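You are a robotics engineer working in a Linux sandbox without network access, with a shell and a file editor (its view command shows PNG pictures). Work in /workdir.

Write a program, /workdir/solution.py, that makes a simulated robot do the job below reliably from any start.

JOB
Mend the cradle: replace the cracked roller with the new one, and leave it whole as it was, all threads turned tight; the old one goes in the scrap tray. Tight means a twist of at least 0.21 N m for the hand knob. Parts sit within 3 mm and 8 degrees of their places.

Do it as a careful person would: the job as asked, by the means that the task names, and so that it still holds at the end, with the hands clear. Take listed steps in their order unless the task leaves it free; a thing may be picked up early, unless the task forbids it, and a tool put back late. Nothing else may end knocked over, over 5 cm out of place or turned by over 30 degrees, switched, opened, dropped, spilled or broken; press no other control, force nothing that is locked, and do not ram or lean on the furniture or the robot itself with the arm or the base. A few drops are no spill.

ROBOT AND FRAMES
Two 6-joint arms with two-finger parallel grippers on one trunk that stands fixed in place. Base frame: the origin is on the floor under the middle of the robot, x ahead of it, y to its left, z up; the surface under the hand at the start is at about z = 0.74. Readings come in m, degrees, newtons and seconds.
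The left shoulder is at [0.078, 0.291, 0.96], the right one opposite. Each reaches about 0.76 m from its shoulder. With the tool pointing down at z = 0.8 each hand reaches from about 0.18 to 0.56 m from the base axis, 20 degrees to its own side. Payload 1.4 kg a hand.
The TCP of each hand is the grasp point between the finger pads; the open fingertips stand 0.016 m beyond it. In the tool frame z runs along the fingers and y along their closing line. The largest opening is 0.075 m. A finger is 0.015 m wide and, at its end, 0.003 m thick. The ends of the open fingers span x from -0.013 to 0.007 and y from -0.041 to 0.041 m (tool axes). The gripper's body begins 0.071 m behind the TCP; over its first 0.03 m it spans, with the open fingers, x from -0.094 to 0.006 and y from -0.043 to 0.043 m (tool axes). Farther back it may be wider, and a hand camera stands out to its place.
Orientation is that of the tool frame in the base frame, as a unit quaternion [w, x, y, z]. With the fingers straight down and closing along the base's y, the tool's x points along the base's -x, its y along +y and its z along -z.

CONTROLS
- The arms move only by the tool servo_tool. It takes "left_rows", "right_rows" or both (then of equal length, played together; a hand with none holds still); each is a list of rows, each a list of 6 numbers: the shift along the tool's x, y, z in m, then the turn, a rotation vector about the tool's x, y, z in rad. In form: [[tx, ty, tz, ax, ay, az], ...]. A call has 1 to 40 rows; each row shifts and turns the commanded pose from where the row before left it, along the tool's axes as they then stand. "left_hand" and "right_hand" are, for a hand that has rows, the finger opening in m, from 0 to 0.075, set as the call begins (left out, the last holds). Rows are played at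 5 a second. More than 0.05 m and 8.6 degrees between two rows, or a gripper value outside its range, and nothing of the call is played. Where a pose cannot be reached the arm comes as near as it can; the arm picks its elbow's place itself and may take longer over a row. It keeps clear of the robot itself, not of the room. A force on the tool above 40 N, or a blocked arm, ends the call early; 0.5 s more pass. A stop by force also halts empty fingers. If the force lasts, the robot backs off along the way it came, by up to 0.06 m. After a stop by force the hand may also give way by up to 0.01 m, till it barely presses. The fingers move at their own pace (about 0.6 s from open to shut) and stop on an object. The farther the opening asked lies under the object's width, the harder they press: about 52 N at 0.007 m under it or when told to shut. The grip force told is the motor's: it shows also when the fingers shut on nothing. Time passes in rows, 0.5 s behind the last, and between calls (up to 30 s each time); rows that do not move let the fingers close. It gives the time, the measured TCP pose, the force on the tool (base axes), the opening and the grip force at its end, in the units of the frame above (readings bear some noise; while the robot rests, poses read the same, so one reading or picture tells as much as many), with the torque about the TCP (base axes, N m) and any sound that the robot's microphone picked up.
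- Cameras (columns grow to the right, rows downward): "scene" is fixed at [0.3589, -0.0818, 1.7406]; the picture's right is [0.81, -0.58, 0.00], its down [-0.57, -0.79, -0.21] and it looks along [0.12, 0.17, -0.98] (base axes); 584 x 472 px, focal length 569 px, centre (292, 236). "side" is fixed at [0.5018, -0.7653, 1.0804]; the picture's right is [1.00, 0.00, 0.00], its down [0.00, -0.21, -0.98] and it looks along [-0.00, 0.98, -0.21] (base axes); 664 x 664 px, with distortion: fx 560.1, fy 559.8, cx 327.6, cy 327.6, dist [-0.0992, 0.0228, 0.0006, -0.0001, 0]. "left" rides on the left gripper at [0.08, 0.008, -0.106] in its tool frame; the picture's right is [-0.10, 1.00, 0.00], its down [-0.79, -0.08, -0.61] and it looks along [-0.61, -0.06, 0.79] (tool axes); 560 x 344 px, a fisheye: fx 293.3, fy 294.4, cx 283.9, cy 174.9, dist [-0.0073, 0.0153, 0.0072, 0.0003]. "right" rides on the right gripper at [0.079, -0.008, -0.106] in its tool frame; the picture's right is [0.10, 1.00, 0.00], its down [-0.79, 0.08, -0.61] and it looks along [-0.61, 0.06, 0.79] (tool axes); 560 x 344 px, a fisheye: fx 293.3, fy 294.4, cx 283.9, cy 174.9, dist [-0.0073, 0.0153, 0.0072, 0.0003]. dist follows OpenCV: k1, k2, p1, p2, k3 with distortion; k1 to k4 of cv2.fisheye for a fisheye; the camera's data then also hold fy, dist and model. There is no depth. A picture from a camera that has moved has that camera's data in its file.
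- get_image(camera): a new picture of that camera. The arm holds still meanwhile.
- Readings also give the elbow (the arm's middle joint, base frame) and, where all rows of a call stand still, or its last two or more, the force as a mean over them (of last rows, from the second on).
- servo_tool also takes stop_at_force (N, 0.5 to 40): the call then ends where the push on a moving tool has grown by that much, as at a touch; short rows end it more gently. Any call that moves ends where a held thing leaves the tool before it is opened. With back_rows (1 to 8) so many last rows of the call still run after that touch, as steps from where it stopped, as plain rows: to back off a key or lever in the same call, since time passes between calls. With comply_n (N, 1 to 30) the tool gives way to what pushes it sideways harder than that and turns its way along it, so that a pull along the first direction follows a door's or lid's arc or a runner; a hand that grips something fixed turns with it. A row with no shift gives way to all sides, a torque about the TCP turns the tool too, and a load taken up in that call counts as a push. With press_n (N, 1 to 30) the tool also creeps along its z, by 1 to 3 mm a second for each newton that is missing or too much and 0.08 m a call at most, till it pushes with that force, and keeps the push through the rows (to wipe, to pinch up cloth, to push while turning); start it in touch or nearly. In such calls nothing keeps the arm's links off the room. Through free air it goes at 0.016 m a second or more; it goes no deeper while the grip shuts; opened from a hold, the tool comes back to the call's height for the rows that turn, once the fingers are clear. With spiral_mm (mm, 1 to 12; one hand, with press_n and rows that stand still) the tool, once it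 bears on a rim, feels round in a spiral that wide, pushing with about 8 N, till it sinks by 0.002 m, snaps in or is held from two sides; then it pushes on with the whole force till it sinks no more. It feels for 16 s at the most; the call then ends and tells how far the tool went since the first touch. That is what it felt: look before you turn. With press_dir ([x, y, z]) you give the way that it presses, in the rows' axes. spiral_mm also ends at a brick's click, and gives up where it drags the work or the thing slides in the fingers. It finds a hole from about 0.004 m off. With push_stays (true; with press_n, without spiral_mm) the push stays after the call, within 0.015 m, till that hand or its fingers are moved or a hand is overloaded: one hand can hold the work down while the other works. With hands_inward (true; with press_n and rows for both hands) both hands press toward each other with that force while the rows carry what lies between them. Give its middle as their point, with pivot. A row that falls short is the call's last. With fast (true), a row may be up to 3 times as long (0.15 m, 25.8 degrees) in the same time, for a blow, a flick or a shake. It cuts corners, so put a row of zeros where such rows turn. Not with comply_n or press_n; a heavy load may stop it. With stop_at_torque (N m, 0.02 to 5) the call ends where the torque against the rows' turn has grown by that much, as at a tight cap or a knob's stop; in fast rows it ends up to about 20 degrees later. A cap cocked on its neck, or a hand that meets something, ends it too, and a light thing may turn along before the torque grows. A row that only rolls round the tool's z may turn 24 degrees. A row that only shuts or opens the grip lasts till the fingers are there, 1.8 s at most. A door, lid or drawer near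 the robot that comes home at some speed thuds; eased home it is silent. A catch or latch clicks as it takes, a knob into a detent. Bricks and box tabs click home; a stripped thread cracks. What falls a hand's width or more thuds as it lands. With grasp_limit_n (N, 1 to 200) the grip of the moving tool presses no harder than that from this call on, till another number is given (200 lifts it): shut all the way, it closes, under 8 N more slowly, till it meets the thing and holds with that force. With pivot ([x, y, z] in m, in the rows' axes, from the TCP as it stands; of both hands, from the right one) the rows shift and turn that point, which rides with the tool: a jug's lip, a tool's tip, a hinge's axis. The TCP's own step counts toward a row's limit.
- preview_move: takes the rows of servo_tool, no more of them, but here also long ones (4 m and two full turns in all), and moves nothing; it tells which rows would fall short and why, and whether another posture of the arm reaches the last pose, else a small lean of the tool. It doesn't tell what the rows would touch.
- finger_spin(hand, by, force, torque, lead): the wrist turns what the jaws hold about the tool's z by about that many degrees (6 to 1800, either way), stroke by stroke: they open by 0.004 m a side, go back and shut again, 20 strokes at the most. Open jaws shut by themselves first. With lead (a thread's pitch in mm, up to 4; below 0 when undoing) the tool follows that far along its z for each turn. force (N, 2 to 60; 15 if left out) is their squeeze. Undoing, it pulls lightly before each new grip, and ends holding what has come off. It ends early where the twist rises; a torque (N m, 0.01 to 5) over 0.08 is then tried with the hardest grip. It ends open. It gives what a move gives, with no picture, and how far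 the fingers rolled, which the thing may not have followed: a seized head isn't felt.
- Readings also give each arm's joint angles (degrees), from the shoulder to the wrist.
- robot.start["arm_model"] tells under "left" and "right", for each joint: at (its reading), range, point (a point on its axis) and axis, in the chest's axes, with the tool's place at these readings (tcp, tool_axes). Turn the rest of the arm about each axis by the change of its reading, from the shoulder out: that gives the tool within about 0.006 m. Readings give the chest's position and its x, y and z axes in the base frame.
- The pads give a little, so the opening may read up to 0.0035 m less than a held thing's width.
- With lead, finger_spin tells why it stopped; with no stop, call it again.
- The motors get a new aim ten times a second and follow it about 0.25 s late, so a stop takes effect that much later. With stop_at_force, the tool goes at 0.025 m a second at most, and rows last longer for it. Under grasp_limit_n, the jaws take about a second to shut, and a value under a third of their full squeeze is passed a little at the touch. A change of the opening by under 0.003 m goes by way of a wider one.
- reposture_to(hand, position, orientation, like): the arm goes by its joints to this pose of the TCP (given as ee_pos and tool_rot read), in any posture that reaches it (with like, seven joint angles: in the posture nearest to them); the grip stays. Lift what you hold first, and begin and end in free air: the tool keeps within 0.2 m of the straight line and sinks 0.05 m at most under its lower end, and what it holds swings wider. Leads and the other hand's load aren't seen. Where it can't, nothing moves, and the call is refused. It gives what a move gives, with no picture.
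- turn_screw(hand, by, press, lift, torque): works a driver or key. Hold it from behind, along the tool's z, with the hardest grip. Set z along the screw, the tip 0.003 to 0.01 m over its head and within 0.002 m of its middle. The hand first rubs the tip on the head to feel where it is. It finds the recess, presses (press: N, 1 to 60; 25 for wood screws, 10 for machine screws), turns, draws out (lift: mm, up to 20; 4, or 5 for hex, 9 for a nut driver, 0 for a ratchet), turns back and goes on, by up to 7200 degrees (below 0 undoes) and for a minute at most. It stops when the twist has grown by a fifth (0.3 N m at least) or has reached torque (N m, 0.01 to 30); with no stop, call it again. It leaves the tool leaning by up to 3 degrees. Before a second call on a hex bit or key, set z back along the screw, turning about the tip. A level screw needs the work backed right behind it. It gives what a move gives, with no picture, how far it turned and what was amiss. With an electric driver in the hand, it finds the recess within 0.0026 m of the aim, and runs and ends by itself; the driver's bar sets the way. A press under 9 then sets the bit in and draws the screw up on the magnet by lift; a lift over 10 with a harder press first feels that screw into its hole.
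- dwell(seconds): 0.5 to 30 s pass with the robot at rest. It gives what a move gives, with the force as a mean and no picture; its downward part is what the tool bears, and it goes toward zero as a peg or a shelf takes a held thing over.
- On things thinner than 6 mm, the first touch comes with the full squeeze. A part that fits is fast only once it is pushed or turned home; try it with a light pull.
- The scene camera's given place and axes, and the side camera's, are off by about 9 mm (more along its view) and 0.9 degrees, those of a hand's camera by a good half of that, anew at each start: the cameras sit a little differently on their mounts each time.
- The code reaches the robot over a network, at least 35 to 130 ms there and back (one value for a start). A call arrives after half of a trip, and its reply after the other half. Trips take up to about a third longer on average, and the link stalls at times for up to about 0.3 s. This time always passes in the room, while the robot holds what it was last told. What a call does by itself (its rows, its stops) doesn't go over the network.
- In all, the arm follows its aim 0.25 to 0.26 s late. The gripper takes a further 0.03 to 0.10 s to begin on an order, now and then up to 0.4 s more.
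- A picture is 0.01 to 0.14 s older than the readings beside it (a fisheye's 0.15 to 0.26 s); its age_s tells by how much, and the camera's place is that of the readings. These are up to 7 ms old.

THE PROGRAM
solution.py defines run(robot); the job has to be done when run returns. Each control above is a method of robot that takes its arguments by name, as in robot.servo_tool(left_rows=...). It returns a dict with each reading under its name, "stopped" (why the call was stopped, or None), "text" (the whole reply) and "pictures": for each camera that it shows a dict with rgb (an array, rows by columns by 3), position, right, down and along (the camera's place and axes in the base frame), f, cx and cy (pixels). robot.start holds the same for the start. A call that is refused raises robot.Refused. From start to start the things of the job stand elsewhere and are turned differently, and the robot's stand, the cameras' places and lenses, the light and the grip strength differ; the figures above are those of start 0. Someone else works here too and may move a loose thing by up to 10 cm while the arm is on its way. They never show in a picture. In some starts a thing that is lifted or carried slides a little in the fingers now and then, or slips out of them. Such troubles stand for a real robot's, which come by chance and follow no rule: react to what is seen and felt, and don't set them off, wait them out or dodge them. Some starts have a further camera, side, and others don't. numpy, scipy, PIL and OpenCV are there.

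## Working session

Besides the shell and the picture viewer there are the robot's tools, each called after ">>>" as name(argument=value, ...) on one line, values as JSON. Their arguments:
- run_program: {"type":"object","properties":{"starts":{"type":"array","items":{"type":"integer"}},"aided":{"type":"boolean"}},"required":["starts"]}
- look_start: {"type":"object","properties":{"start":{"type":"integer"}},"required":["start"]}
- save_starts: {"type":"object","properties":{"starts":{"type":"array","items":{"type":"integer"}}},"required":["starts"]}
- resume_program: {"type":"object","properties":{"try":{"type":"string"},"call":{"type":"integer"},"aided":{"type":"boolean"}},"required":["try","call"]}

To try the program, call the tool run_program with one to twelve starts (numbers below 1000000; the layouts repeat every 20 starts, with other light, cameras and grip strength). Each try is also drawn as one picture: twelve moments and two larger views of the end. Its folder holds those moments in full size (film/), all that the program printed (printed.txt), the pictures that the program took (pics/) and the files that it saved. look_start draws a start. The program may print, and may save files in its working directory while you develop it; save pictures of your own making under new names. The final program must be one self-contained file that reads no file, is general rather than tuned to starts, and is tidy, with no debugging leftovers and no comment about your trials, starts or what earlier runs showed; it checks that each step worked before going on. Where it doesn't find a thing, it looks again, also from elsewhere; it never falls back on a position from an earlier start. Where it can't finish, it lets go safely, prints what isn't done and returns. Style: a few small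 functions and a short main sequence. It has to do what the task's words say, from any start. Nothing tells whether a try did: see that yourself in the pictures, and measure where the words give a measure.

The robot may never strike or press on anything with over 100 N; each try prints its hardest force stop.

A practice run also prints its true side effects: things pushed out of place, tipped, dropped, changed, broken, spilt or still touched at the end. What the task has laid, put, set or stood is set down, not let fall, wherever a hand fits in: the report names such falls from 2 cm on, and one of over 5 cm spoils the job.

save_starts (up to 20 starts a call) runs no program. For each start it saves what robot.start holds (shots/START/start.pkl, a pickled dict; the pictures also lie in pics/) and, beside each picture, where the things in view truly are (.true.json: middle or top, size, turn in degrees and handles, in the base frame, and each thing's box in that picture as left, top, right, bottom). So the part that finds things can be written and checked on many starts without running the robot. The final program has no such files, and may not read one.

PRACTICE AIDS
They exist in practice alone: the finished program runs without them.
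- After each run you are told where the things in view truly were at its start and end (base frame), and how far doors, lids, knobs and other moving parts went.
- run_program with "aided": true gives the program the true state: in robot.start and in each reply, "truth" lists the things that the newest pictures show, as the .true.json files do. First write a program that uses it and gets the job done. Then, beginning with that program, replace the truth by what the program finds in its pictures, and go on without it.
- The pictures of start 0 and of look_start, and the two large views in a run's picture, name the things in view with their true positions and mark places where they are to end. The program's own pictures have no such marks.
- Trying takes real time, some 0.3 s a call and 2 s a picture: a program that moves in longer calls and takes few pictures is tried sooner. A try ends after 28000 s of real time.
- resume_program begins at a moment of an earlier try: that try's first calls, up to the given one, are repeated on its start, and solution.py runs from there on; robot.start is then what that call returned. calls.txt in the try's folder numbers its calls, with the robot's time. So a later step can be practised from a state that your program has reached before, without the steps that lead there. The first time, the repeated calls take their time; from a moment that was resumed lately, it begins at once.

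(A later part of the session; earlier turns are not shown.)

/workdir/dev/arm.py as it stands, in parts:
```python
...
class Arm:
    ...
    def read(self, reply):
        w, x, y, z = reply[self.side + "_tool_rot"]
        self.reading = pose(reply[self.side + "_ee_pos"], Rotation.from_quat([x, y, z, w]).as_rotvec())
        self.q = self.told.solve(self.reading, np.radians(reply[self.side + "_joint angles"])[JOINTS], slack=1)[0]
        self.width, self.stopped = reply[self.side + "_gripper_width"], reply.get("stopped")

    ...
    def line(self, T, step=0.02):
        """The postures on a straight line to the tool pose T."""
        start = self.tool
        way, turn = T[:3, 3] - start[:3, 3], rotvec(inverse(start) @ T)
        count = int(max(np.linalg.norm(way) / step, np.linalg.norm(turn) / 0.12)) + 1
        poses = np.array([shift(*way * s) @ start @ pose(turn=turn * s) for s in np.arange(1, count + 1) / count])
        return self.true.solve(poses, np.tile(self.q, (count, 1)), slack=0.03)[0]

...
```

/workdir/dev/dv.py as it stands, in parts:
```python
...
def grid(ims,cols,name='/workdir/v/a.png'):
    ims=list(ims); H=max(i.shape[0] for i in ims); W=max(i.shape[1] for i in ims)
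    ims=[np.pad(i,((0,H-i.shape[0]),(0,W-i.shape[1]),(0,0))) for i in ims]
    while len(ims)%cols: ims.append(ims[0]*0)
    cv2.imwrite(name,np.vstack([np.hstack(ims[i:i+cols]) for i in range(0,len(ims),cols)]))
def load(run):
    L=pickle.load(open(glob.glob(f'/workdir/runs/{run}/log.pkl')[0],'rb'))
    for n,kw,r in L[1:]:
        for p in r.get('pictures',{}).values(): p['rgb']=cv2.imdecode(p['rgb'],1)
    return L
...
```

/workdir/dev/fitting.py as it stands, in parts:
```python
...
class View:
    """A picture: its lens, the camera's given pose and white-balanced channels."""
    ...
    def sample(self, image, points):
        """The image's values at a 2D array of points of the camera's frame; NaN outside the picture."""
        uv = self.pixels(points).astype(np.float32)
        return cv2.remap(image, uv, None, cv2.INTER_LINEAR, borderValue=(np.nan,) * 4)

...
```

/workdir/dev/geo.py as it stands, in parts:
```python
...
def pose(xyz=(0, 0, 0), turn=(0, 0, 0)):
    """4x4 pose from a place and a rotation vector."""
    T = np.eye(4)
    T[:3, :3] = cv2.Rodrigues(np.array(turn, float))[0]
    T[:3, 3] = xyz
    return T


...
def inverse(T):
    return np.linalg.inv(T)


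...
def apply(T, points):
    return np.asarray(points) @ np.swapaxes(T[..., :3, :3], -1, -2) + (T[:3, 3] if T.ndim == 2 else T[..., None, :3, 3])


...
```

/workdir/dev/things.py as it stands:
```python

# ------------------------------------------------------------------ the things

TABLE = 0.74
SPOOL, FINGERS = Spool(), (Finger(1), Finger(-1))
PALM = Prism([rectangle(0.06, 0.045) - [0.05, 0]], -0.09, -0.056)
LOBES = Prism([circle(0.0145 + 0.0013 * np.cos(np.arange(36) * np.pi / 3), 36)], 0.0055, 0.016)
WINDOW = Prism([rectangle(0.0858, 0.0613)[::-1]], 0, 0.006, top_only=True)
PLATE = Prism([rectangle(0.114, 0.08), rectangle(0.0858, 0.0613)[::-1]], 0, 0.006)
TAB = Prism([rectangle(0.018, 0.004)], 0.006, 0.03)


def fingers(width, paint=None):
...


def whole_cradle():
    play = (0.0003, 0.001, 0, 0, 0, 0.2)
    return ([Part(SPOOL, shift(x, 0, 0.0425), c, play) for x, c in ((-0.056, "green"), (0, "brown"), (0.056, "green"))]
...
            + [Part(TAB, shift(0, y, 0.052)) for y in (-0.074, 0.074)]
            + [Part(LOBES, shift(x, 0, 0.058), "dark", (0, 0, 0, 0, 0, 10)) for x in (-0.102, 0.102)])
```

View /workdir/v/a.png

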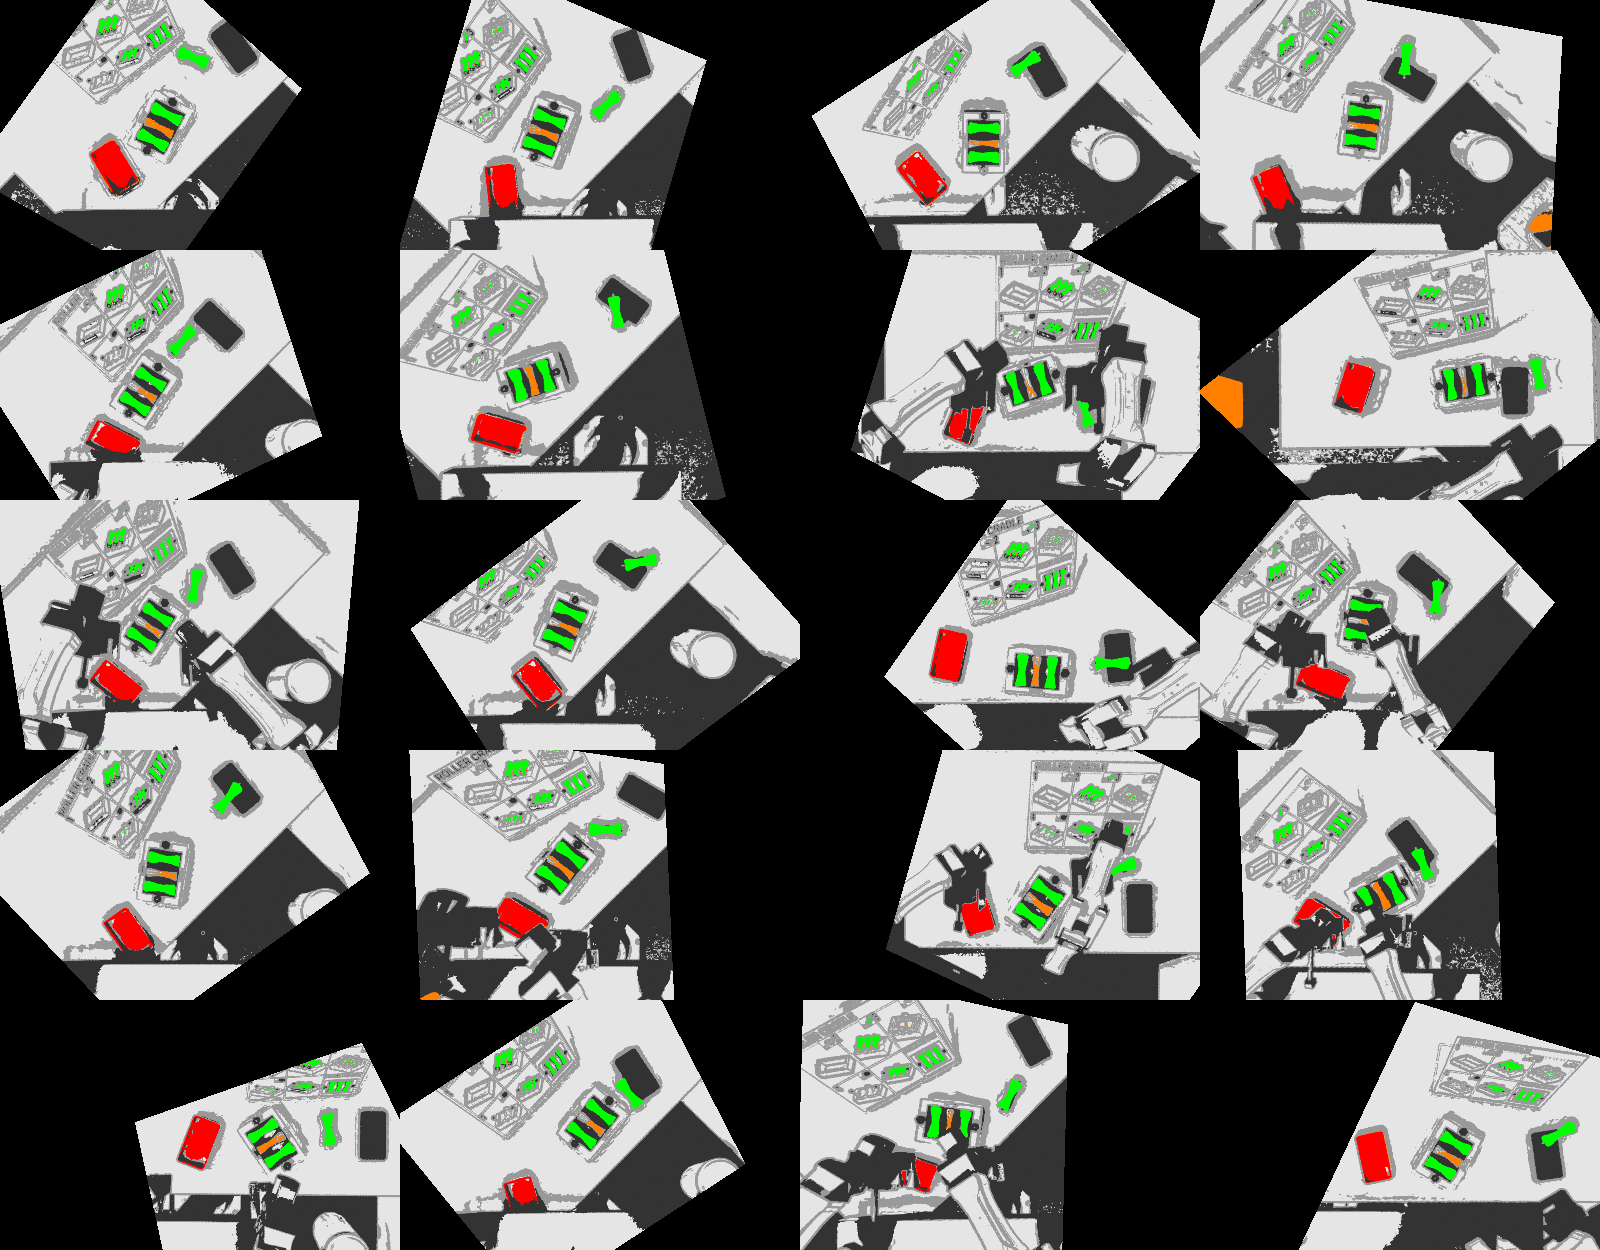

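```bash
cd /workdir/dev; python - <<'E'
exec(open('/workdir/dev/dv.py').read())
S=pickle.load(open('parked.pkl','rb'))
# rectify at a few heights and average: the plate is sharp at its own height
ims=[]
X,Y=np.meshgrid(np.arange(.4,-.2,-.002),np.arange(.5,-.5,-.002),indexing='ij')
for z in(.84,.87,.90):
    A=[]
    for i in S:
        v=View(S[i][0]); A.append(v.sample(v.rgb,apply(inverse(v.pose),np.dstack([X,Y,X*0+z]))))
    m=(np.nan_to_num(np.nanmean(A,0))*230).clip(0,255).astype(np.uint8)[...,::-1].copy()
    for x in(.1,.15,.2): cv2.line(m,(0,int((.4-x)*500)),(40,int((.4-x)*500)),(0,0,255))
    ims.append(m)
for i in(3,5,17):
    v=View(S[i][0]); m=(np.nan_to_num(v.sample(v.rgb,apply(inverse(v.pose),np.dstack([X,Y,X*0+.87]))))*230).clip(0,255).astype(np.uint8)[...,::-1].copy(); print(v.pose[:3,3])
    for x in(.1,.15,.2): cv2.line(m,(0,int((.4-x)*500)),(40,int((.4-x)*500)),(0,0,255))
    ims.append(m)
grid(ims,3)
for r in('007_start3','007_start9'): print([x[2]['text'][:300] for x in load(r) if x[2].get('stopped')][0])
E
ls ../shots/17/pics ../shots/3/pics ../shots/1/pics
```

```text
[ 0.62 -0.01  1.83]
[ 0.58 -0.45  2.06]
[ 0.25 -0.13  1.76]
time_s: 66.4
left_ee_pos: [0.5027, 0.0553, 0.8453]
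left_tool_rot: [0.067, 0.249, 0.966, -0.015]
left_wrist_force: [-1.9, 1.1, 0.4]
left_wrist_torque: [-0.05, -0.12, 0.03]
left_gripper_width: 0.0751
left_finger_force: 0.0
left_joint angles: [29.0, 68.9, 0.0, 26.9, 76.2, 90.2, 0.1]
left_elbow: [0.2936
time_s: 133.8
left_ee_pos: [0.1752, 0.4874, 1.0206]
left_tool_rot: [-0.002, -0.495, 0.869, 0.006]
left_wrist_force: [0.5, 0.4, -0.5]
left_wrist_torque: [0.02, 0.04, 0.05]
left_gripper_width: 0.075
left_finger_force: 0.1
left_joint angles: [-58.2, -1.3, 0.0, 96.6, 84.6, 90.7, 1.3]
left_elbow: [0.0666
../shots/1/pics:
000_left.json
000_left.png
000_left.true.json
000_right.json
000_right.png
000_right.true.json
000_scene.json
000_scene.png
000_scene.true.json
000_side.json
000_side.png
000_side.true.json

../shots/17/pics:
000_left.json
000_left.png
000_left.true.json
000_right.json
000_right.png
000_right.true.json
000_scene.json
000_scene.png
000_scene.true.json
000_side.json
000_side.png
000_side.true.json

../shots/3/pics:
000_left.json
000_left.png
000_left.true.json
000_right.json
000_right.png
000_right.true.json
000_scene.json
000_scene.png
000_scene.true.json
000_side.json
000_side.png
000_side.true.json<stdin>:10: RuntimeWarning: Mean of empty slice
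```

View /workdir/v/a.png

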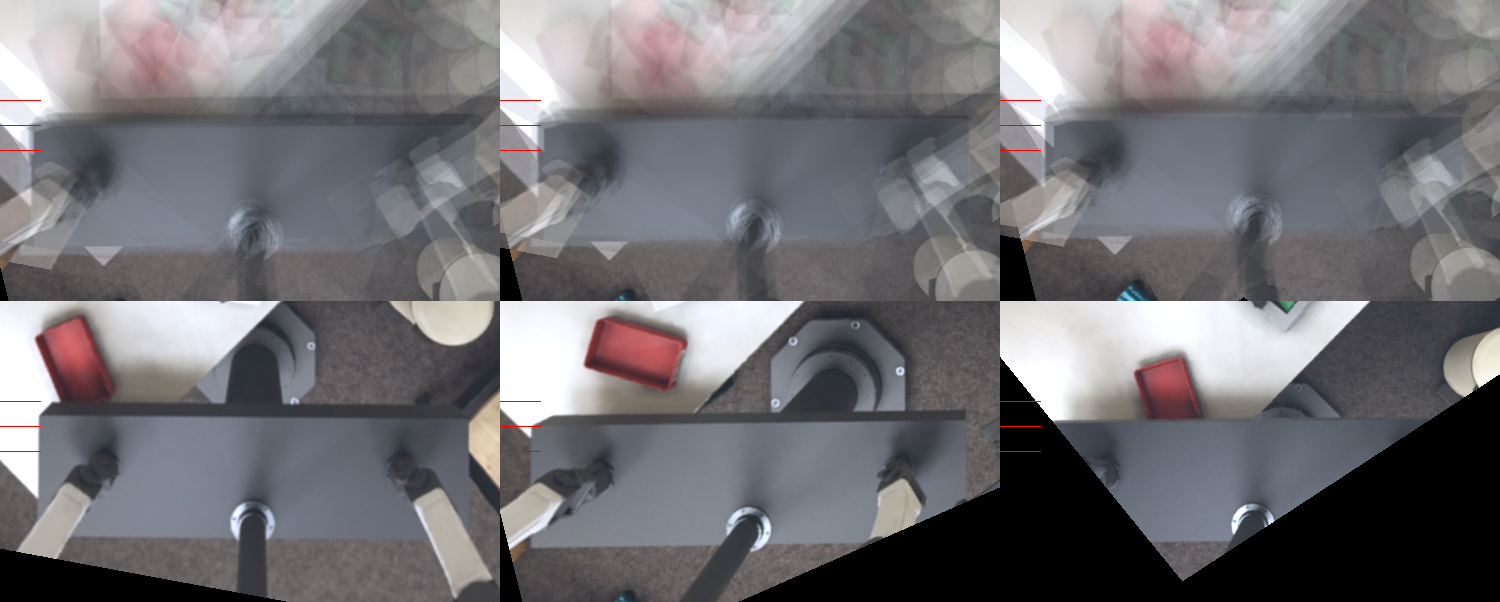

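```bash
cd /workdir/dev; ls; wc -l head.py geo.py chain.py arm.py shapes.py fitting.py things.py rec.py; cat build.sh; cat head.py geo.py chain.py arm.py
```

```text
arm.py
build.sh
bundle.py
chain.py
dv.py
err.pkl
ex1.py
ex2.py
ex3.py
ex4.py
ex5.py
ex6.py
ex7.py
exlib.py
fake.py
fing.py
fitting.py
fr.py
geo.py
head.py
kin.py
mont.py
parked.pkl
plan.py
reach.py
reach2.py
rec.py
shapes.py
t1.py
t10.py
t2.py
t3.py
t4.py
t5.py
t6.py
t7.py
t8.py
t9.py
things.py
v0.py
v1.py
    9 head.py
   38 geo.py
   48 chain.py
   91 arm.py
  119 shapes.py
  150 fitting.py
   22 things.py
   33 rec.py
  510 total
#!/bin/bash
cd /workdir/dev; cat $(for f in "$@"; do echo $f.py; done) > ../solution.py; python -c "import ast;ast.parse(open('../solution.py').read())"
from dataclasses import dataclass, field, replace
from itertools import accumulate, product

import cv2
import numpy as np
from scipy import ndimage, optimize
from scipy.spatial.transform import Rotation

UP = np.array([0.0, 0.0, 1.0])

# ------------------------------------------------------------------ poses

def pose(xyz=(0, 0, 0), turn=(0, 0, 0)):
    """4x4 pose from a place and a rotation vector."""
    T = np.eye(4)
    T[:3, :3] = cv2.Rodrigues(np.array(turn, float))[0]
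    T[:3, 3] = xyz
    return T


def shift(x=0.0, y=0.0, z=0.0):
    return pose((x, y, z))


def yawed(degrees):
    return pose(turn=(0, 0, np.radians(degrees)))


def inverse(T):
    return np.linalg.inv(T)


def rotvec(T):
    return Rotation.from_matrix(T[..., :3, :3].reshape(-1, 3, 3)).as_rotvec().reshape(T.shape[:-2] + (3,))


def apply(T, points):
    return np.asarray(points) @ np.swapaxes(T[..., :3, :3], -1, -2) + (T[:3, 3] if T.ndim == 2 else T[..., None, :3, 3])


def heading(vector):
    return np.degrees(np.arctan2(vector[1], vector[0]))


def unit(v):
    return v / np.maximum(np.linalg.norm(v, axis=-1, keepdims=True), 1e-12)


# ------------------------------------------------------------------ kinematics

JOINTS = [0, 1, 3, 4, 5, 6]


class Chain:
    """An arm's kinematics, for one posture or many at once."""

    def __init__(self, start, side):
        model, chest = start["arm_model"][side], np.array(start["chest position"])
        self.rest, self.limits = np.radians(model["at"])[JOINTS], np.radians(model["range"])[JOINTS].T + [[0.07], [-0.07]]
        self.limits[0, 2] = np.radians(23)     # short of the straight elbow
        self.axes, self.points = unit(np.array(model["axis"])[JOINTS]), np.array(model["point"])[JOINTS] + chest
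        self.base, self.tool = np.eye(4), pose(model["tcp"] + chest, rotvec(np.array(model["tool_axes"]).T))
        self.twists = np.zeros((6, 4, 4))
        self.twists[:, :3, :3] = np.cross(np.eye(3), self.axes[:, None])
        self.twists[:, :3, 3] = np.cross(self.points, self.axes)

    def links(self, q):
        """The motion of each link from where it is in the model's posture."""
        angle = (q - self.rest)[..., None, None]
        turns = np.eye(4) + np.sin(angle) * self.twists + (1 - np.cos(angle)) * (self.twists @ self.twists)
        return np.stack(list(accumulate(np.moveaxis(turns, -3, 0), np.matmul, initial=self.base))[1:], axis=-3)

    def forward(self, q):
        return self.links(q)[..., 5, :, :] @ self.tool

    def azimuth(self, T):
        away = T[..., :2, 3] - self.points[0, :2]
        return np.arctan2(away[..., 1], away[..., 0])

    def solve(self, T, q=None, slack=0.0):
        """The postures that come nearest to the tool poses T, and whether they reach them."""
        if q is None:
            q = np.radians([0, 40, 80, 50, 90, 0]) + np.multiply.outer(self.azimuth(T), np.eye(6)[0] * self.axes[0, 2])
        for _ in range(14):
            links = self.links(q)
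            now = links[..., 5, :, :] @ self.tool
            miss = np.concatenate([(T - now)[..., :3, 3], 0.2 * rotvec(T @ inverse(now))], axis=-1)
            if abs(miss).max() < 2e-6:
                break
            axes, points = (np.einsum("...jab,jb->...ja", links[..., :3, :3], v) for v in (self.axes, self.points))
            rates = np.concatenate([np.cross(axes, now[..., None, :3, 3] - points - links[..., :3, 3]), 0.2 * axes], axis=-1)
            step = np.linalg.solve(rates @ np.swapaxes(rates, -1, -2) + 1e-5 * np.eye(6), rates @ miss[..., None])[..., 0]
            step /= np.maximum(1, abs(step).max(-1, keepdims=True) / 0.5)
            q = np.clip(q + step, self.limits[0] - slack, self.limits[1] + slack)
        return q, abs(miss).max(-1) < 3e-4

# ------------------------------------------------------------------ moving a soft arm

FRICTION = np.radians([0.42, 1.55, 1.3, 1.5, 1.2, 0.75])    # how far each joint trails its command
OPEN = 0.075


class Arm:
    """An arm whose joints trail their command and read a few degrees off. `told` is the arm as it reads,
    `true` the arm as its camera shows it to be; `aim` is the commanded posture, `lead` what each joint's
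    command has to be ahead by to move it down (row 0) or up (row 1)."""

    def __init__(self, robot, side):
        self.robot, self.side = robot, side
        self.told, self.true = Chain(robot.start, side), Chain(robot.start, side)
        self.lead = np.array([-FRICTION, FRICTION])
        self.read(robot.start)
        self.aim = self.q

    def read(self, reply):
        w, x, y, z = reply[self.side + "_tool_rot"]
        self.reading = pose(reply[self.side + "_ee_pos"], Rotation.from_quat([x, y, z, w]).as_rotvec())
        self.q = self.told.solve(self.reading, np.radians(reply[self.side + "_joint angles"])[JOINTS], slack=1)[0]
        self.width, self.stopped = reply[self.side + "_gripper_width"], reply.get("stopped")

    @property
    def tool(self):
        return self.true.forward(self.q)

    def rows(self, before, after, pace):
        for count in range(1, 200):
            poses = self.told.forward(np.linspace(before, after, count + 1))
            steps = inverse(poses[:-1]) @ poses[1:]
            rows = np.c_[steps[:, :3, 3], rotvec(steps)]
            if (np.linalg.norm(rows.reshape(-1, 2, 3), axis=2) < [0.045, np.radians(pace)]).all():
                return rows.tolist()

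    def play(self, aims, opening=None, pace=8.0, **options):
        """Command these postures in turn, at up to pace degrees a row; False if a call was cut short."""
        rows = [row for before, aim in zip([self.aim, *aims], aims) for row in self.rows(before, aim, pace)]
        if opening is not None:
            options[self.side + "_hand"] = opening
        if pace > 8.5:
            options["fast"] = True
        for first in range(0, len(rows), 40):
            self.read(self.robot.servo_tool(**{self.side + "_rows": rows[first:first + 40]}, **options))
            if self.stopped:
                self.aim = self.q
                return False
        self.aim = aims[-1]
        return True

    def follow(self, postures, free=True, rest=1, wait=0, **options):
        """Go through these postures with each joint's command ahead by its friction. In free air, what the
        joints then trail by is taken as their friction from here on."""
        slack, aims = self.aim - self.q, [self.aim] * wait
        for before, q in zip([self.q, *postures], postures):
            slack = np.clip(slack + 12 * (q - before), *self.lead)
            aims.append(q + slack)
        done = self.play(aims + aims[-1:] * rest, **options)
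        if done and free:
            self.learn(slack)
        return done

    def learn(self, slack):
        low, high = np.where(slack == self.lead, self.aim - self.q, self.lead)
        half = np.clip((high - low) / 2, 0.6 * FRICTION, 1.7 * FRICTION)
        self.aim = self.aim - np.where(slack == self.lead[0], low + half, high - half)
        self.lead = np.array([-half, half])

    def line(self, T, step=0.02):
        """The postures on a straight line to the tool pose T."""
        start = self.tool
        way, turn = T[:3, 3] - start[:3, 3], rotvec(inverse(start) @ T)
        count = int(max(np.linalg.norm(way) / step, np.linalg.norm(turn) / 0.12)) + 1
        poses = np.array([shift(*way * s) @ start @ pose(turn=turn * s) for s in np.arange(1, count + 1) / count])
        return self.true.solve(poses, np.tile(self.q, (count, 1)), slack=0.03)[0]

    def miss(self, T):
        """How far the tool is from T, in m; a degree counts as a millimetre."""
        off = inverse(T) @ self.tool
        return max(np.linalg.norm(off[:3, 3]), np.degrees(np.linalg.norm(rotvec(off))) / 1000)

    def settle(self, T, within=0.001, tries=4):
        for _ in range(tries):
            if self.miss(T) > within:
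                self.follow(self.line(T))
        return self.miss(T) <= within

    def grip(self, opening):
        self.play([self.aim] * 2, opening)
```

```bash
cd /workdir/dev; cat shapes.py fitting.py things.py rec.py
```

```text
# ------------------------------------------------------------------ shapes
# A shape has a bounding box, tells which points it holds, and gives its outline as seen from an eye:
# points on it, with the outward direction square to the line of sight.

def rectangle(x, y):
    return np.array([[x, -y], [x, y], [-x, y], [-x, -y]])


def circle(radius, count=24):
    angle = np.arange(count) * 2 * np.pi / count
    return np.c_[np.cos(angle), np.sin(angle)] * np.reshape(radius, (-1, 1))


def along_edges(corners, spacing):
    """Evenly spread points on a polyline, and its direction at each."""
    points, tangents = [], []
    for a, b in zip(corners[:-1], corners[1:]):
        count = int(np.ceil(np.linalg.norm(b - a) / spacing))
        points.append(a + np.outer((np.arange(count) + 0.5) / count, b - a))
        tangents.append(np.tile(unit(b - a), (count, 1)))
    return np.vstack(points), np.vstack(tangents)


def outward(points, tangents, away, eye):
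    normal = unit(np.cross(tangents, points - eye))
    return normal * np.sign((normal * away).sum(1, keepdims=True))


class Prism:
    """An upright prism. Its rim runs anticlockwise, that of a hole in it clockwise."""

    def __init__(self, rims, low, high, spacing=0.003, top_only=False):
        flat = np.vstack(rims)
        self.box = np.array([[*flat.min(0), low], [*flat.max(0), high]])
        self.mask = np.zeros(np.ptp(flat, axis=0).__mul__(2000).astype(int)[::-1] + 2, np.uint8)
        cv2.fillPoly(self.mask, [np.round((rim - flat.min(0)) * 2000).astype(np.int32) for rim in rims], 1)
        edges = [along_edges(np.pad(np.vstack([rim, rim[:1]]), ((0, 0), (0, 1))), spacing) for rim in rims]
        self.points, self.tangents = (np.vstack(x) for x in zip(*edges))
        self.top_only = top_only

    def holds(self, points):
        i = np.round((points[..., :2] - self.box[0, :2]) * 2000).astype(int)
        return self.mask[i[..., 1].clip(0, self.mask.shape[0] - 1), i[..., 0].clip(0, self.mask.shape[1] - 1)] > 0

    def outline(self, eye):
        side = np.cross(self.tangents, UP)
        facing = ((eye - self.points) * side).sum(1) > 0
        found = []
        for z, cap in ((self.box[1, 2], 1), (self.box[0, 2], -1)):
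            on_rim = facing != (cap * (eye[2] - z) > 0)
            if self.top_only:
                on_rim = np.full(len(side), cap > 0)
            points = self.points[on_rim] + z * UP
            away = side[on_rim] + (0 if self.top_only else cap * UP)
            found.append((points, outward(points, self.tangents[on_rim], away, eye)))
        return tuple(np.vstack(x) for x in zip(*found))


class Spool:
    """A roller's waisted body, about the y axis."""
    half, end, waist = 0.0578, 0.0235, 0.0137
    box = np.array([[-end, -half, -end], [end, half, end]])

    def radius(self, y):
        u = (y / self.half) ** 2
        return self.waist + (self.end - self.waist) * u + u * (1 - u) * (0.0076 + 0.0026 * u)

    def slope(self, y):
        return (self.radius(y + 1e-5) - self.radius(y - 1e-5)) / 2e-5

    def holds(self, points):
        return np.hypot(points[..., 0], points[..., 2]) < self.radius(points[..., 1])

    def outline(self, eye):
        y = np.tile(np.linspace(-0.96, 0.96, 30) * self.half, 2)
        graze = (self.radius(y) + self.slope(y) * (eye[1] - y)) / np.hypot(eye[0], eye[2])
        angle = np.arctan2(eye[2], eye[0]) + np.repeat([1, -1], 30) * np.arccos(graze.clip(-1, 1))
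        flank = np.c_[self.radius(y) * np.cos(angle), y, self.radius(y) * np.sin(angle)]
        found = [(flank[abs(graze) < 1], unit(np.c_[np.cos(angle), -self.slope(y), np.sin(angle)])[abs(graze) < 1])]
        spokes = np.insert(circle(1, 40), 1, 0, axis=1)
        for cap in (-1, 1):
            rim = spokes * self.end + [0, cap * self.half, 0]
            side = spokes - [0, self.slope(cap * self.half), 0]
            on_rim = (((eye - rim) * side).sum(1) > 0) != (cap * eye[1] > self.half)
            normals = outward(rim, np.cross(spokes, [0, 1, 0]), side + [0, 2 * cap, 0], eye)
            found.append((rim[on_rim], normals[on_rim]))
        return tuple(np.vstack(x) for x in zip(*found))


class Finger:
    """The finger on the tool's +y (side 1) or -y side (-1); its pad lies in the plane y = 0."""
    EDGE = np.array([[-38.2, 0, -30], [-22.7, 0, -5], [-6.2, 0, 16], [5.5, 0, 16], [5.5, 2.75, 16],
                     [8.2, 5.96, -14.3], [9.3, 15.3, -40]]) / 1000

    def __init__(self, side):
        self.side = side
        self.box = np.sort([[-0.09, -0.002 * side, -0.07], [0.011, 0.034 * side, 0.018]], axis=0)

    def holds(self, points):
        x, y, z = np.moveaxis(points, -1, 0)
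        return (x > 0.72 * z - 0.022) & (y * self.side < np.interp(z, [-0.06, -0.014, 0.016], [0.028, 0.008, 0.005]))

    def outline(self, eye):
        points, tangents = along_edges(self.EDGE * [1, self.side, 1], 0.0025)
        return points, unit(np.cross(tangents, points - eye)) * self.side


def hides(shape, points, eye):
    """Which of the points the shape hides from the eye."""
    ray = eye - points
    ray = np.where(abs(ray) < 1e-9, 1e-9, ray)
    walls = (shape.box[:, None] - points) / ray
    enter, leave = walls.min(0).max(1).clip(0, None), walls.max(0).min(1).clip(None, 1)
    hidden = enter < leave
    steps = enter[hidden, None] + np.outer((leave - enter)[hidden], np.linspace(0.02, 0.98, 24))
    hidden[hidden] = shape.holds(points[hidden, None] + steps[..., None] * ray[hidden, None]).any(1)
    return hidden


# ------------------------------------------------------------------ pictures and outline fitting

@dataclass
class Part:
    """A shape at its place in a model. paint names the channel in which it stands out (None: it only hides
    others); play is how far it may lie from that place (m, m, m, degrees, degrees, degrees). A part that is
    not solid hides nothing."""
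    shape: object
    at: np.ndarray
    paint: str = None
    play: tuple = (0, 0, 0, 0, 0, 0)
    solid: bool = True


def placed(T, parts, **changes):
    return [replace(part, at=T @ part.at, **changes) for part in parts]


class View:
    """A picture: its lens, the camera's given pose and white-balanced channels."""

    def __init__(self, picture):
        self.pose = shift(*picture["position"])
        self.pose[:3, :3] = Rotation.from_matrix(np.c_[picture["right"], picture["down"], picture["along"]]).as_matrix()
        self.focal = np.array([picture["f"], picture.get("fy", picture["f"])])
        self.centre = np.array([picture["cx"], picture["cy"]])
        self.fisheye = np.r_[picture["dist"][::-1], 1] if picture.get("model") == "fisheye" else None
        self.rgb = cv2.GaussianBlur(picture["rgb"].astype(np.float32), (0, 0), 0.8)
        value = self.rgb.max(2)
        pale = (value >= np.percentile(value, 55)) & (np.ptp(self.rgb, axis=2) < 0.25 * value)
        self.rgb /= np.median(self.rgb[pale], axis=0) if pale.sum() > 1000 else np.percentile(value, 80)
        r, g, b = np.moveaxis(self.rgb, -1, 0)
        self.channels = {"dark": -self.rgb.max(2), "light": self.rgb.min(2), "any": self.rgb.mean(2),
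                         "green": 2 * g - r - b, "brown": 2 * r - g - b}

    def pixels(self, points):
        """Pixel of each point of the camera's frame."""
        off = np.linalg.norm(points[..., :2], axis=-1, keepdims=True) + 1e-12
        angle = np.arctan2(off, points[..., 2:]).clip(0, 1.45)
        spread = np.tan(angle) if self.fisheye is None else angle * np.polyval(self.fisheye, angle ** 2)
        return points[..., :2] / off * spread * self.focal + self.centre

    def sample(self, image, points):
        """The image's values at a 2D array of points of the camera's frame; NaN outside the picture."""
        uv = self.pixels(points).astype(np.float32)
        return cv2.remap(image, uv, None, cv2.INTER_LINEAR, borderValue=(np.nan,) * 4)

    def edges(self, paint, points, normals, reach):
        """How many pixels outward of each outline point an edge lies, and how much it counts (0 to 1)."""
        steps = np.arange(-reach - 1.5, reach + 1.6, 0.5)
        pixel = np.linalg.norm(points, axis=1) / self.focal[0]
        profile = self.sample(self.channels[paint], points[:, None] + normals[:, None] * np.outer(pixel, steps)[..., None])
        drop = np.nan_to_num(profile[:, :-2] - profile[:, 2:])
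        drop = 3 * abs(drop) if paint == "any" else drop
        best = np.argmax((drop * np.exp(-0.5 * (steps[1:-1] / reach) ** 2))[:, 1:-1], axis=1) + 1
        a, b, c = (drop[np.arange(len(points)), best + i] for i in (-1, 0, 1))
        fine = np.clip(0.5 * (a - c) / np.minimum(a - 2 * b + c, -1e-6), -1, 1)
        return steps[best + 1] + 0.5 * fine, np.clip((b - 0.015) / 0.06, 0, 1)


def visible_outline(view, part, others):
    """The outline points of a part (camera frame) that are in the picture and hidden by nothing."""
    points, normals = part.shape.outline(inverse(part.at)[:3, 3])
    points, normals = apply(part.at, points), normals @ part.at[:3, :3].T
    uv = view.pixels(points)
    seen = (uv > 4).all(1) & (uv < np.array(view.rgb.shape[1::-1]) - 5).all(1)
    points, normals = points[seen], normals[seen]
    seen = np.ones(len(points), bool)
    for other in others:
        back = inverse(other.at)
        for side in () if not other.solid else (1,) if other is part else (1, -1):
            probe = points + side * 0.0012 * normals - 0.003 * unit(points)
            seen &= ~hides(other.shape, apply(back, probe), back[:3, 3])
    return points[seen], normals[seen]


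def coarse_turn(view, parts, hiding, span):
    """The turn of the camera, up to span pixels, that best lays the parts' outlines on their colours."""
    grid = np.mgrid[-span:span + 1:3, -span:span + 1:3].reshape(2, -1).T
    score = -0.002 * np.linalg.norm(grid, axis=1)
    for part in parts:
        if part.paint not in (None, "any"):
            points, normals = visible_outline(view, part, parts + hiding)
            across = normals * np.linalg.norm(points, axis=1, keepdims=True) * 3 / view.focal[0]
            if len(points):
                inner, outer = (cv2.remap(view.channels[part.paint], (view.pixels(points + s * across) + grid[:, None])
                                          .astype(np.float32), None, cv2.INTER_LINEAR, borderValue=np.nan) for s in (-1, 1))
                score += np.nan_to_num(inner - outer).clip(-0.25, 0.25).sum(1)
    du, dv = grid[np.argmax(score)] / view.focal
    return pose(turn=(-dv, du, 0))


def twist_rows(T, points, normals):
    """How the outline moves outward for a small shift and turn along the axes of T."""
    return np.c_[normals @ T[:3, :3], np.cross(points - T[:3, 3], normals) @ T[:3, :3]]


def as_radians(play):
    return np.r_[play[:3], np.radians(play[3:])]


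@dataclass
class Fit:
    pose: np.ndarray    # of the model, in the camera's frame
    parts: list         # with their places in the model as found
    match: list         # for each part, the share of its visible outline that lies on an edge
    seen: list          # for each part, the number of visible outline points

    def share(self):
        return np.dot(self.match, self.seen) / max(sum(self.seen), 40)


def fit(view, start, parts, doubt, hiding=(), span=0, reaches=(10, 7, 5, 3, 2, 2)):
    """Lay a model's outline on the picture's edges. start is its expected pose in the camera's frame and
    doubt how far off that may be; hiding are parts, in the camera's frame, that cover it."""
    hiding = list(hiding)
    scale = np.concatenate([as_radians(doubt)] + [as_radians(part.play) for part in parts])
    x = np.zeros(len(scale))
    if span:
        moved = inverse(start) @ coarse_turn(view, placed(start, parts), hiding, span) @ start
        x[:6] = np.r_[moved[:3, 3], rotvec(moved)] / np.where(scale[:6] > 0, scale[:6], np.inf)

    def posed():
        twists = (x * scale).reshape(-1, 2, 3)
        return start @ pose(*twists[0]), [replace(p, at=p.at @ pose(*t)) for p, t in zip(parts, twists[1:])]

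    for reach in reaches:
        T, now = posed()
        in_camera = placed(T, now)
        rows, gaps, weights, match, seen = [np.zeros((0, len(x)))], [[]], [[]], [0.0] * len(parts), [0] * len(parts)
        for i, part in enumerate(in_camera):
            points, normals = visible_outline(view, part, in_camera + hiding) if part.paint else ((), ())
            if len(points):
                gap, weight = view.edges(part.paint, points, normals, reach)
                row = np.zeros((len(points), len(x)))
                row[:, :6] = twist_rows(T, points, normals)
                row[:, 6 * i + 6:6 * i + 12] = twist_rows(part.at, points, normals)
                rows.append(row * scale * view.focal[0] / np.linalg.norm(points, axis=1, keepdims=True))
                gaps.append(gap)
                weights.append(weight)
                match[i], seen[i] = np.mean((abs(gap) < 1.3) & (weight > 0.15)), len(points)
        rows, gaps, weights = np.vstack(rows), np.concatenate(gaps), np.concatenate(weights)
        step = np.zeros(len(x))
        for width in (reach, reach / 2, reach / 3, reach / 4):
            w = weights / (1 + ((gaps - rows @ step) / width) ** 2) ** 2 / (0.5 * reach) ** 2
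            step = np.linalg.solve(rows.T * w @ rows + np.eye(len(x)), rows.T * w @ gaps - x)
        x += step
    return Fit(*posed(), match, seen)


# ------------------------------------------------------------------ the things

TABLE = 0.74
SPOOL, FINGERS = Spool(), (Finger(1), Finger(-1))
PALM = Prism([rectangle(0.06, 0.045) - [0.05, 0]], -0.09, -0.056)
LOBES = Prism([circle(0.0145 + 0.0013 * np.cos(np.arange(36) * np.pi / 3), 36)], 0.0055, 0.016)
WINDOW = Prism([rectangle(0.0858, 0.0613)[::-1]], 0, 0.006, top_only=True)
PLATE = Prism([rectangle(0.114, 0.08), rectangle(0.0858, 0.0613)[::-1]], 0, 0.006)
TAB = Prism([rectangle(0.018, 0.004)], 0.006, 0.03)


def fingers(width, paint=None):
    return [Part(finger, shift(y=finger.side * width / 2), paint, solid=not paint) for finger in FINGERS]


def whole_cradle():
    play = (0.0003, 0.001, 0, 0, 0, 0.2)
    return ([Part(SPOOL, shift(x, 0, 0.0425), c, play) for x, c in ((-0.056, "green"), (0, "brown"), (0.056, "green"))]
            + [Part(WINDOW, shift(z=0.052), "light", (0.0005, 0.0005, 0, 0, 0, 0.3), False), Part(PLATE, shift(z=0.052))]
            + [Part(TAB, shift(0, y, 0.052)) for y in (-0.074, 0.074)]
            + [Part(LOBES, shift(x, 0, 0.058), "dark", (0, 0, 0, 0, 0, 10)) for x in (-0.102, 0.102)])

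import pickle
np.set_printoptions(precision=2, suppress=True, linewidth=200)
class Rec:
    def __init__(s, robot):
        s.robot = robot; s.start = robot.start; s.Refused = robot.Refused; s.log = [("start", {}, robot.start)]; s.notes = []; s.truth = {}; s.t = 0; s.n = 0
        s.take(robot.start)
    def take(s, r):
        s.t = r.get("time_s", s.t)
        if "truth" in r: s.truth = r["truth"]
        if "left_ee_pos" in r: s.last = r
    def __getattr__(s, name):
        def call(**kw):
            r = getattr(s.robot, name)(**kw); s.take(r); s.n += 1
            r2 = dict(r)
            if r.get("pictures"):
                r2["pictures"] = {c: {**p, "rgb": cv2.imencode(".jpg", p["rgb"], [cv2.IMWRITE_JPEG_QUALITY, 98, cv2.IMWRITE_JPEG_SAMPLING_FACTOR, cv2.IMWRITE_JPEG_SAMPLING_FACTOR_444])[1]} for c, p in r["pictures"].items()}
            s.log.append((name, kw, r2))
            if r.get("stopped"): s.say("STOP", r["stopped"])
            return r
        return call
    def say(s, *a):
        s.notes.append(f"[{s.n} {s.t:.0f}s] " + " ".join(str(x) for x in a))
    def dump(s):
        pickle.dump(s.log, open("log.pkl", "wb")); open("notes.txt", "w").write("\n".join(s.notes) + "\n")
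def things(R, name): return [t for t in R.truth if t["name"] == name]
def err(A, B): return np.r_[(A[:3, 3] - B[:3, 3]) * 1000, np.degrees(rotvec(A @ inverse(B)))]
def run(robot):
    R = Rec(robot)
    try: job(R)
    except Exception:
        import traceback; R.say(traceback.format_exc()); print(traceback.format_exc()[-600:])
    R.dump()
```

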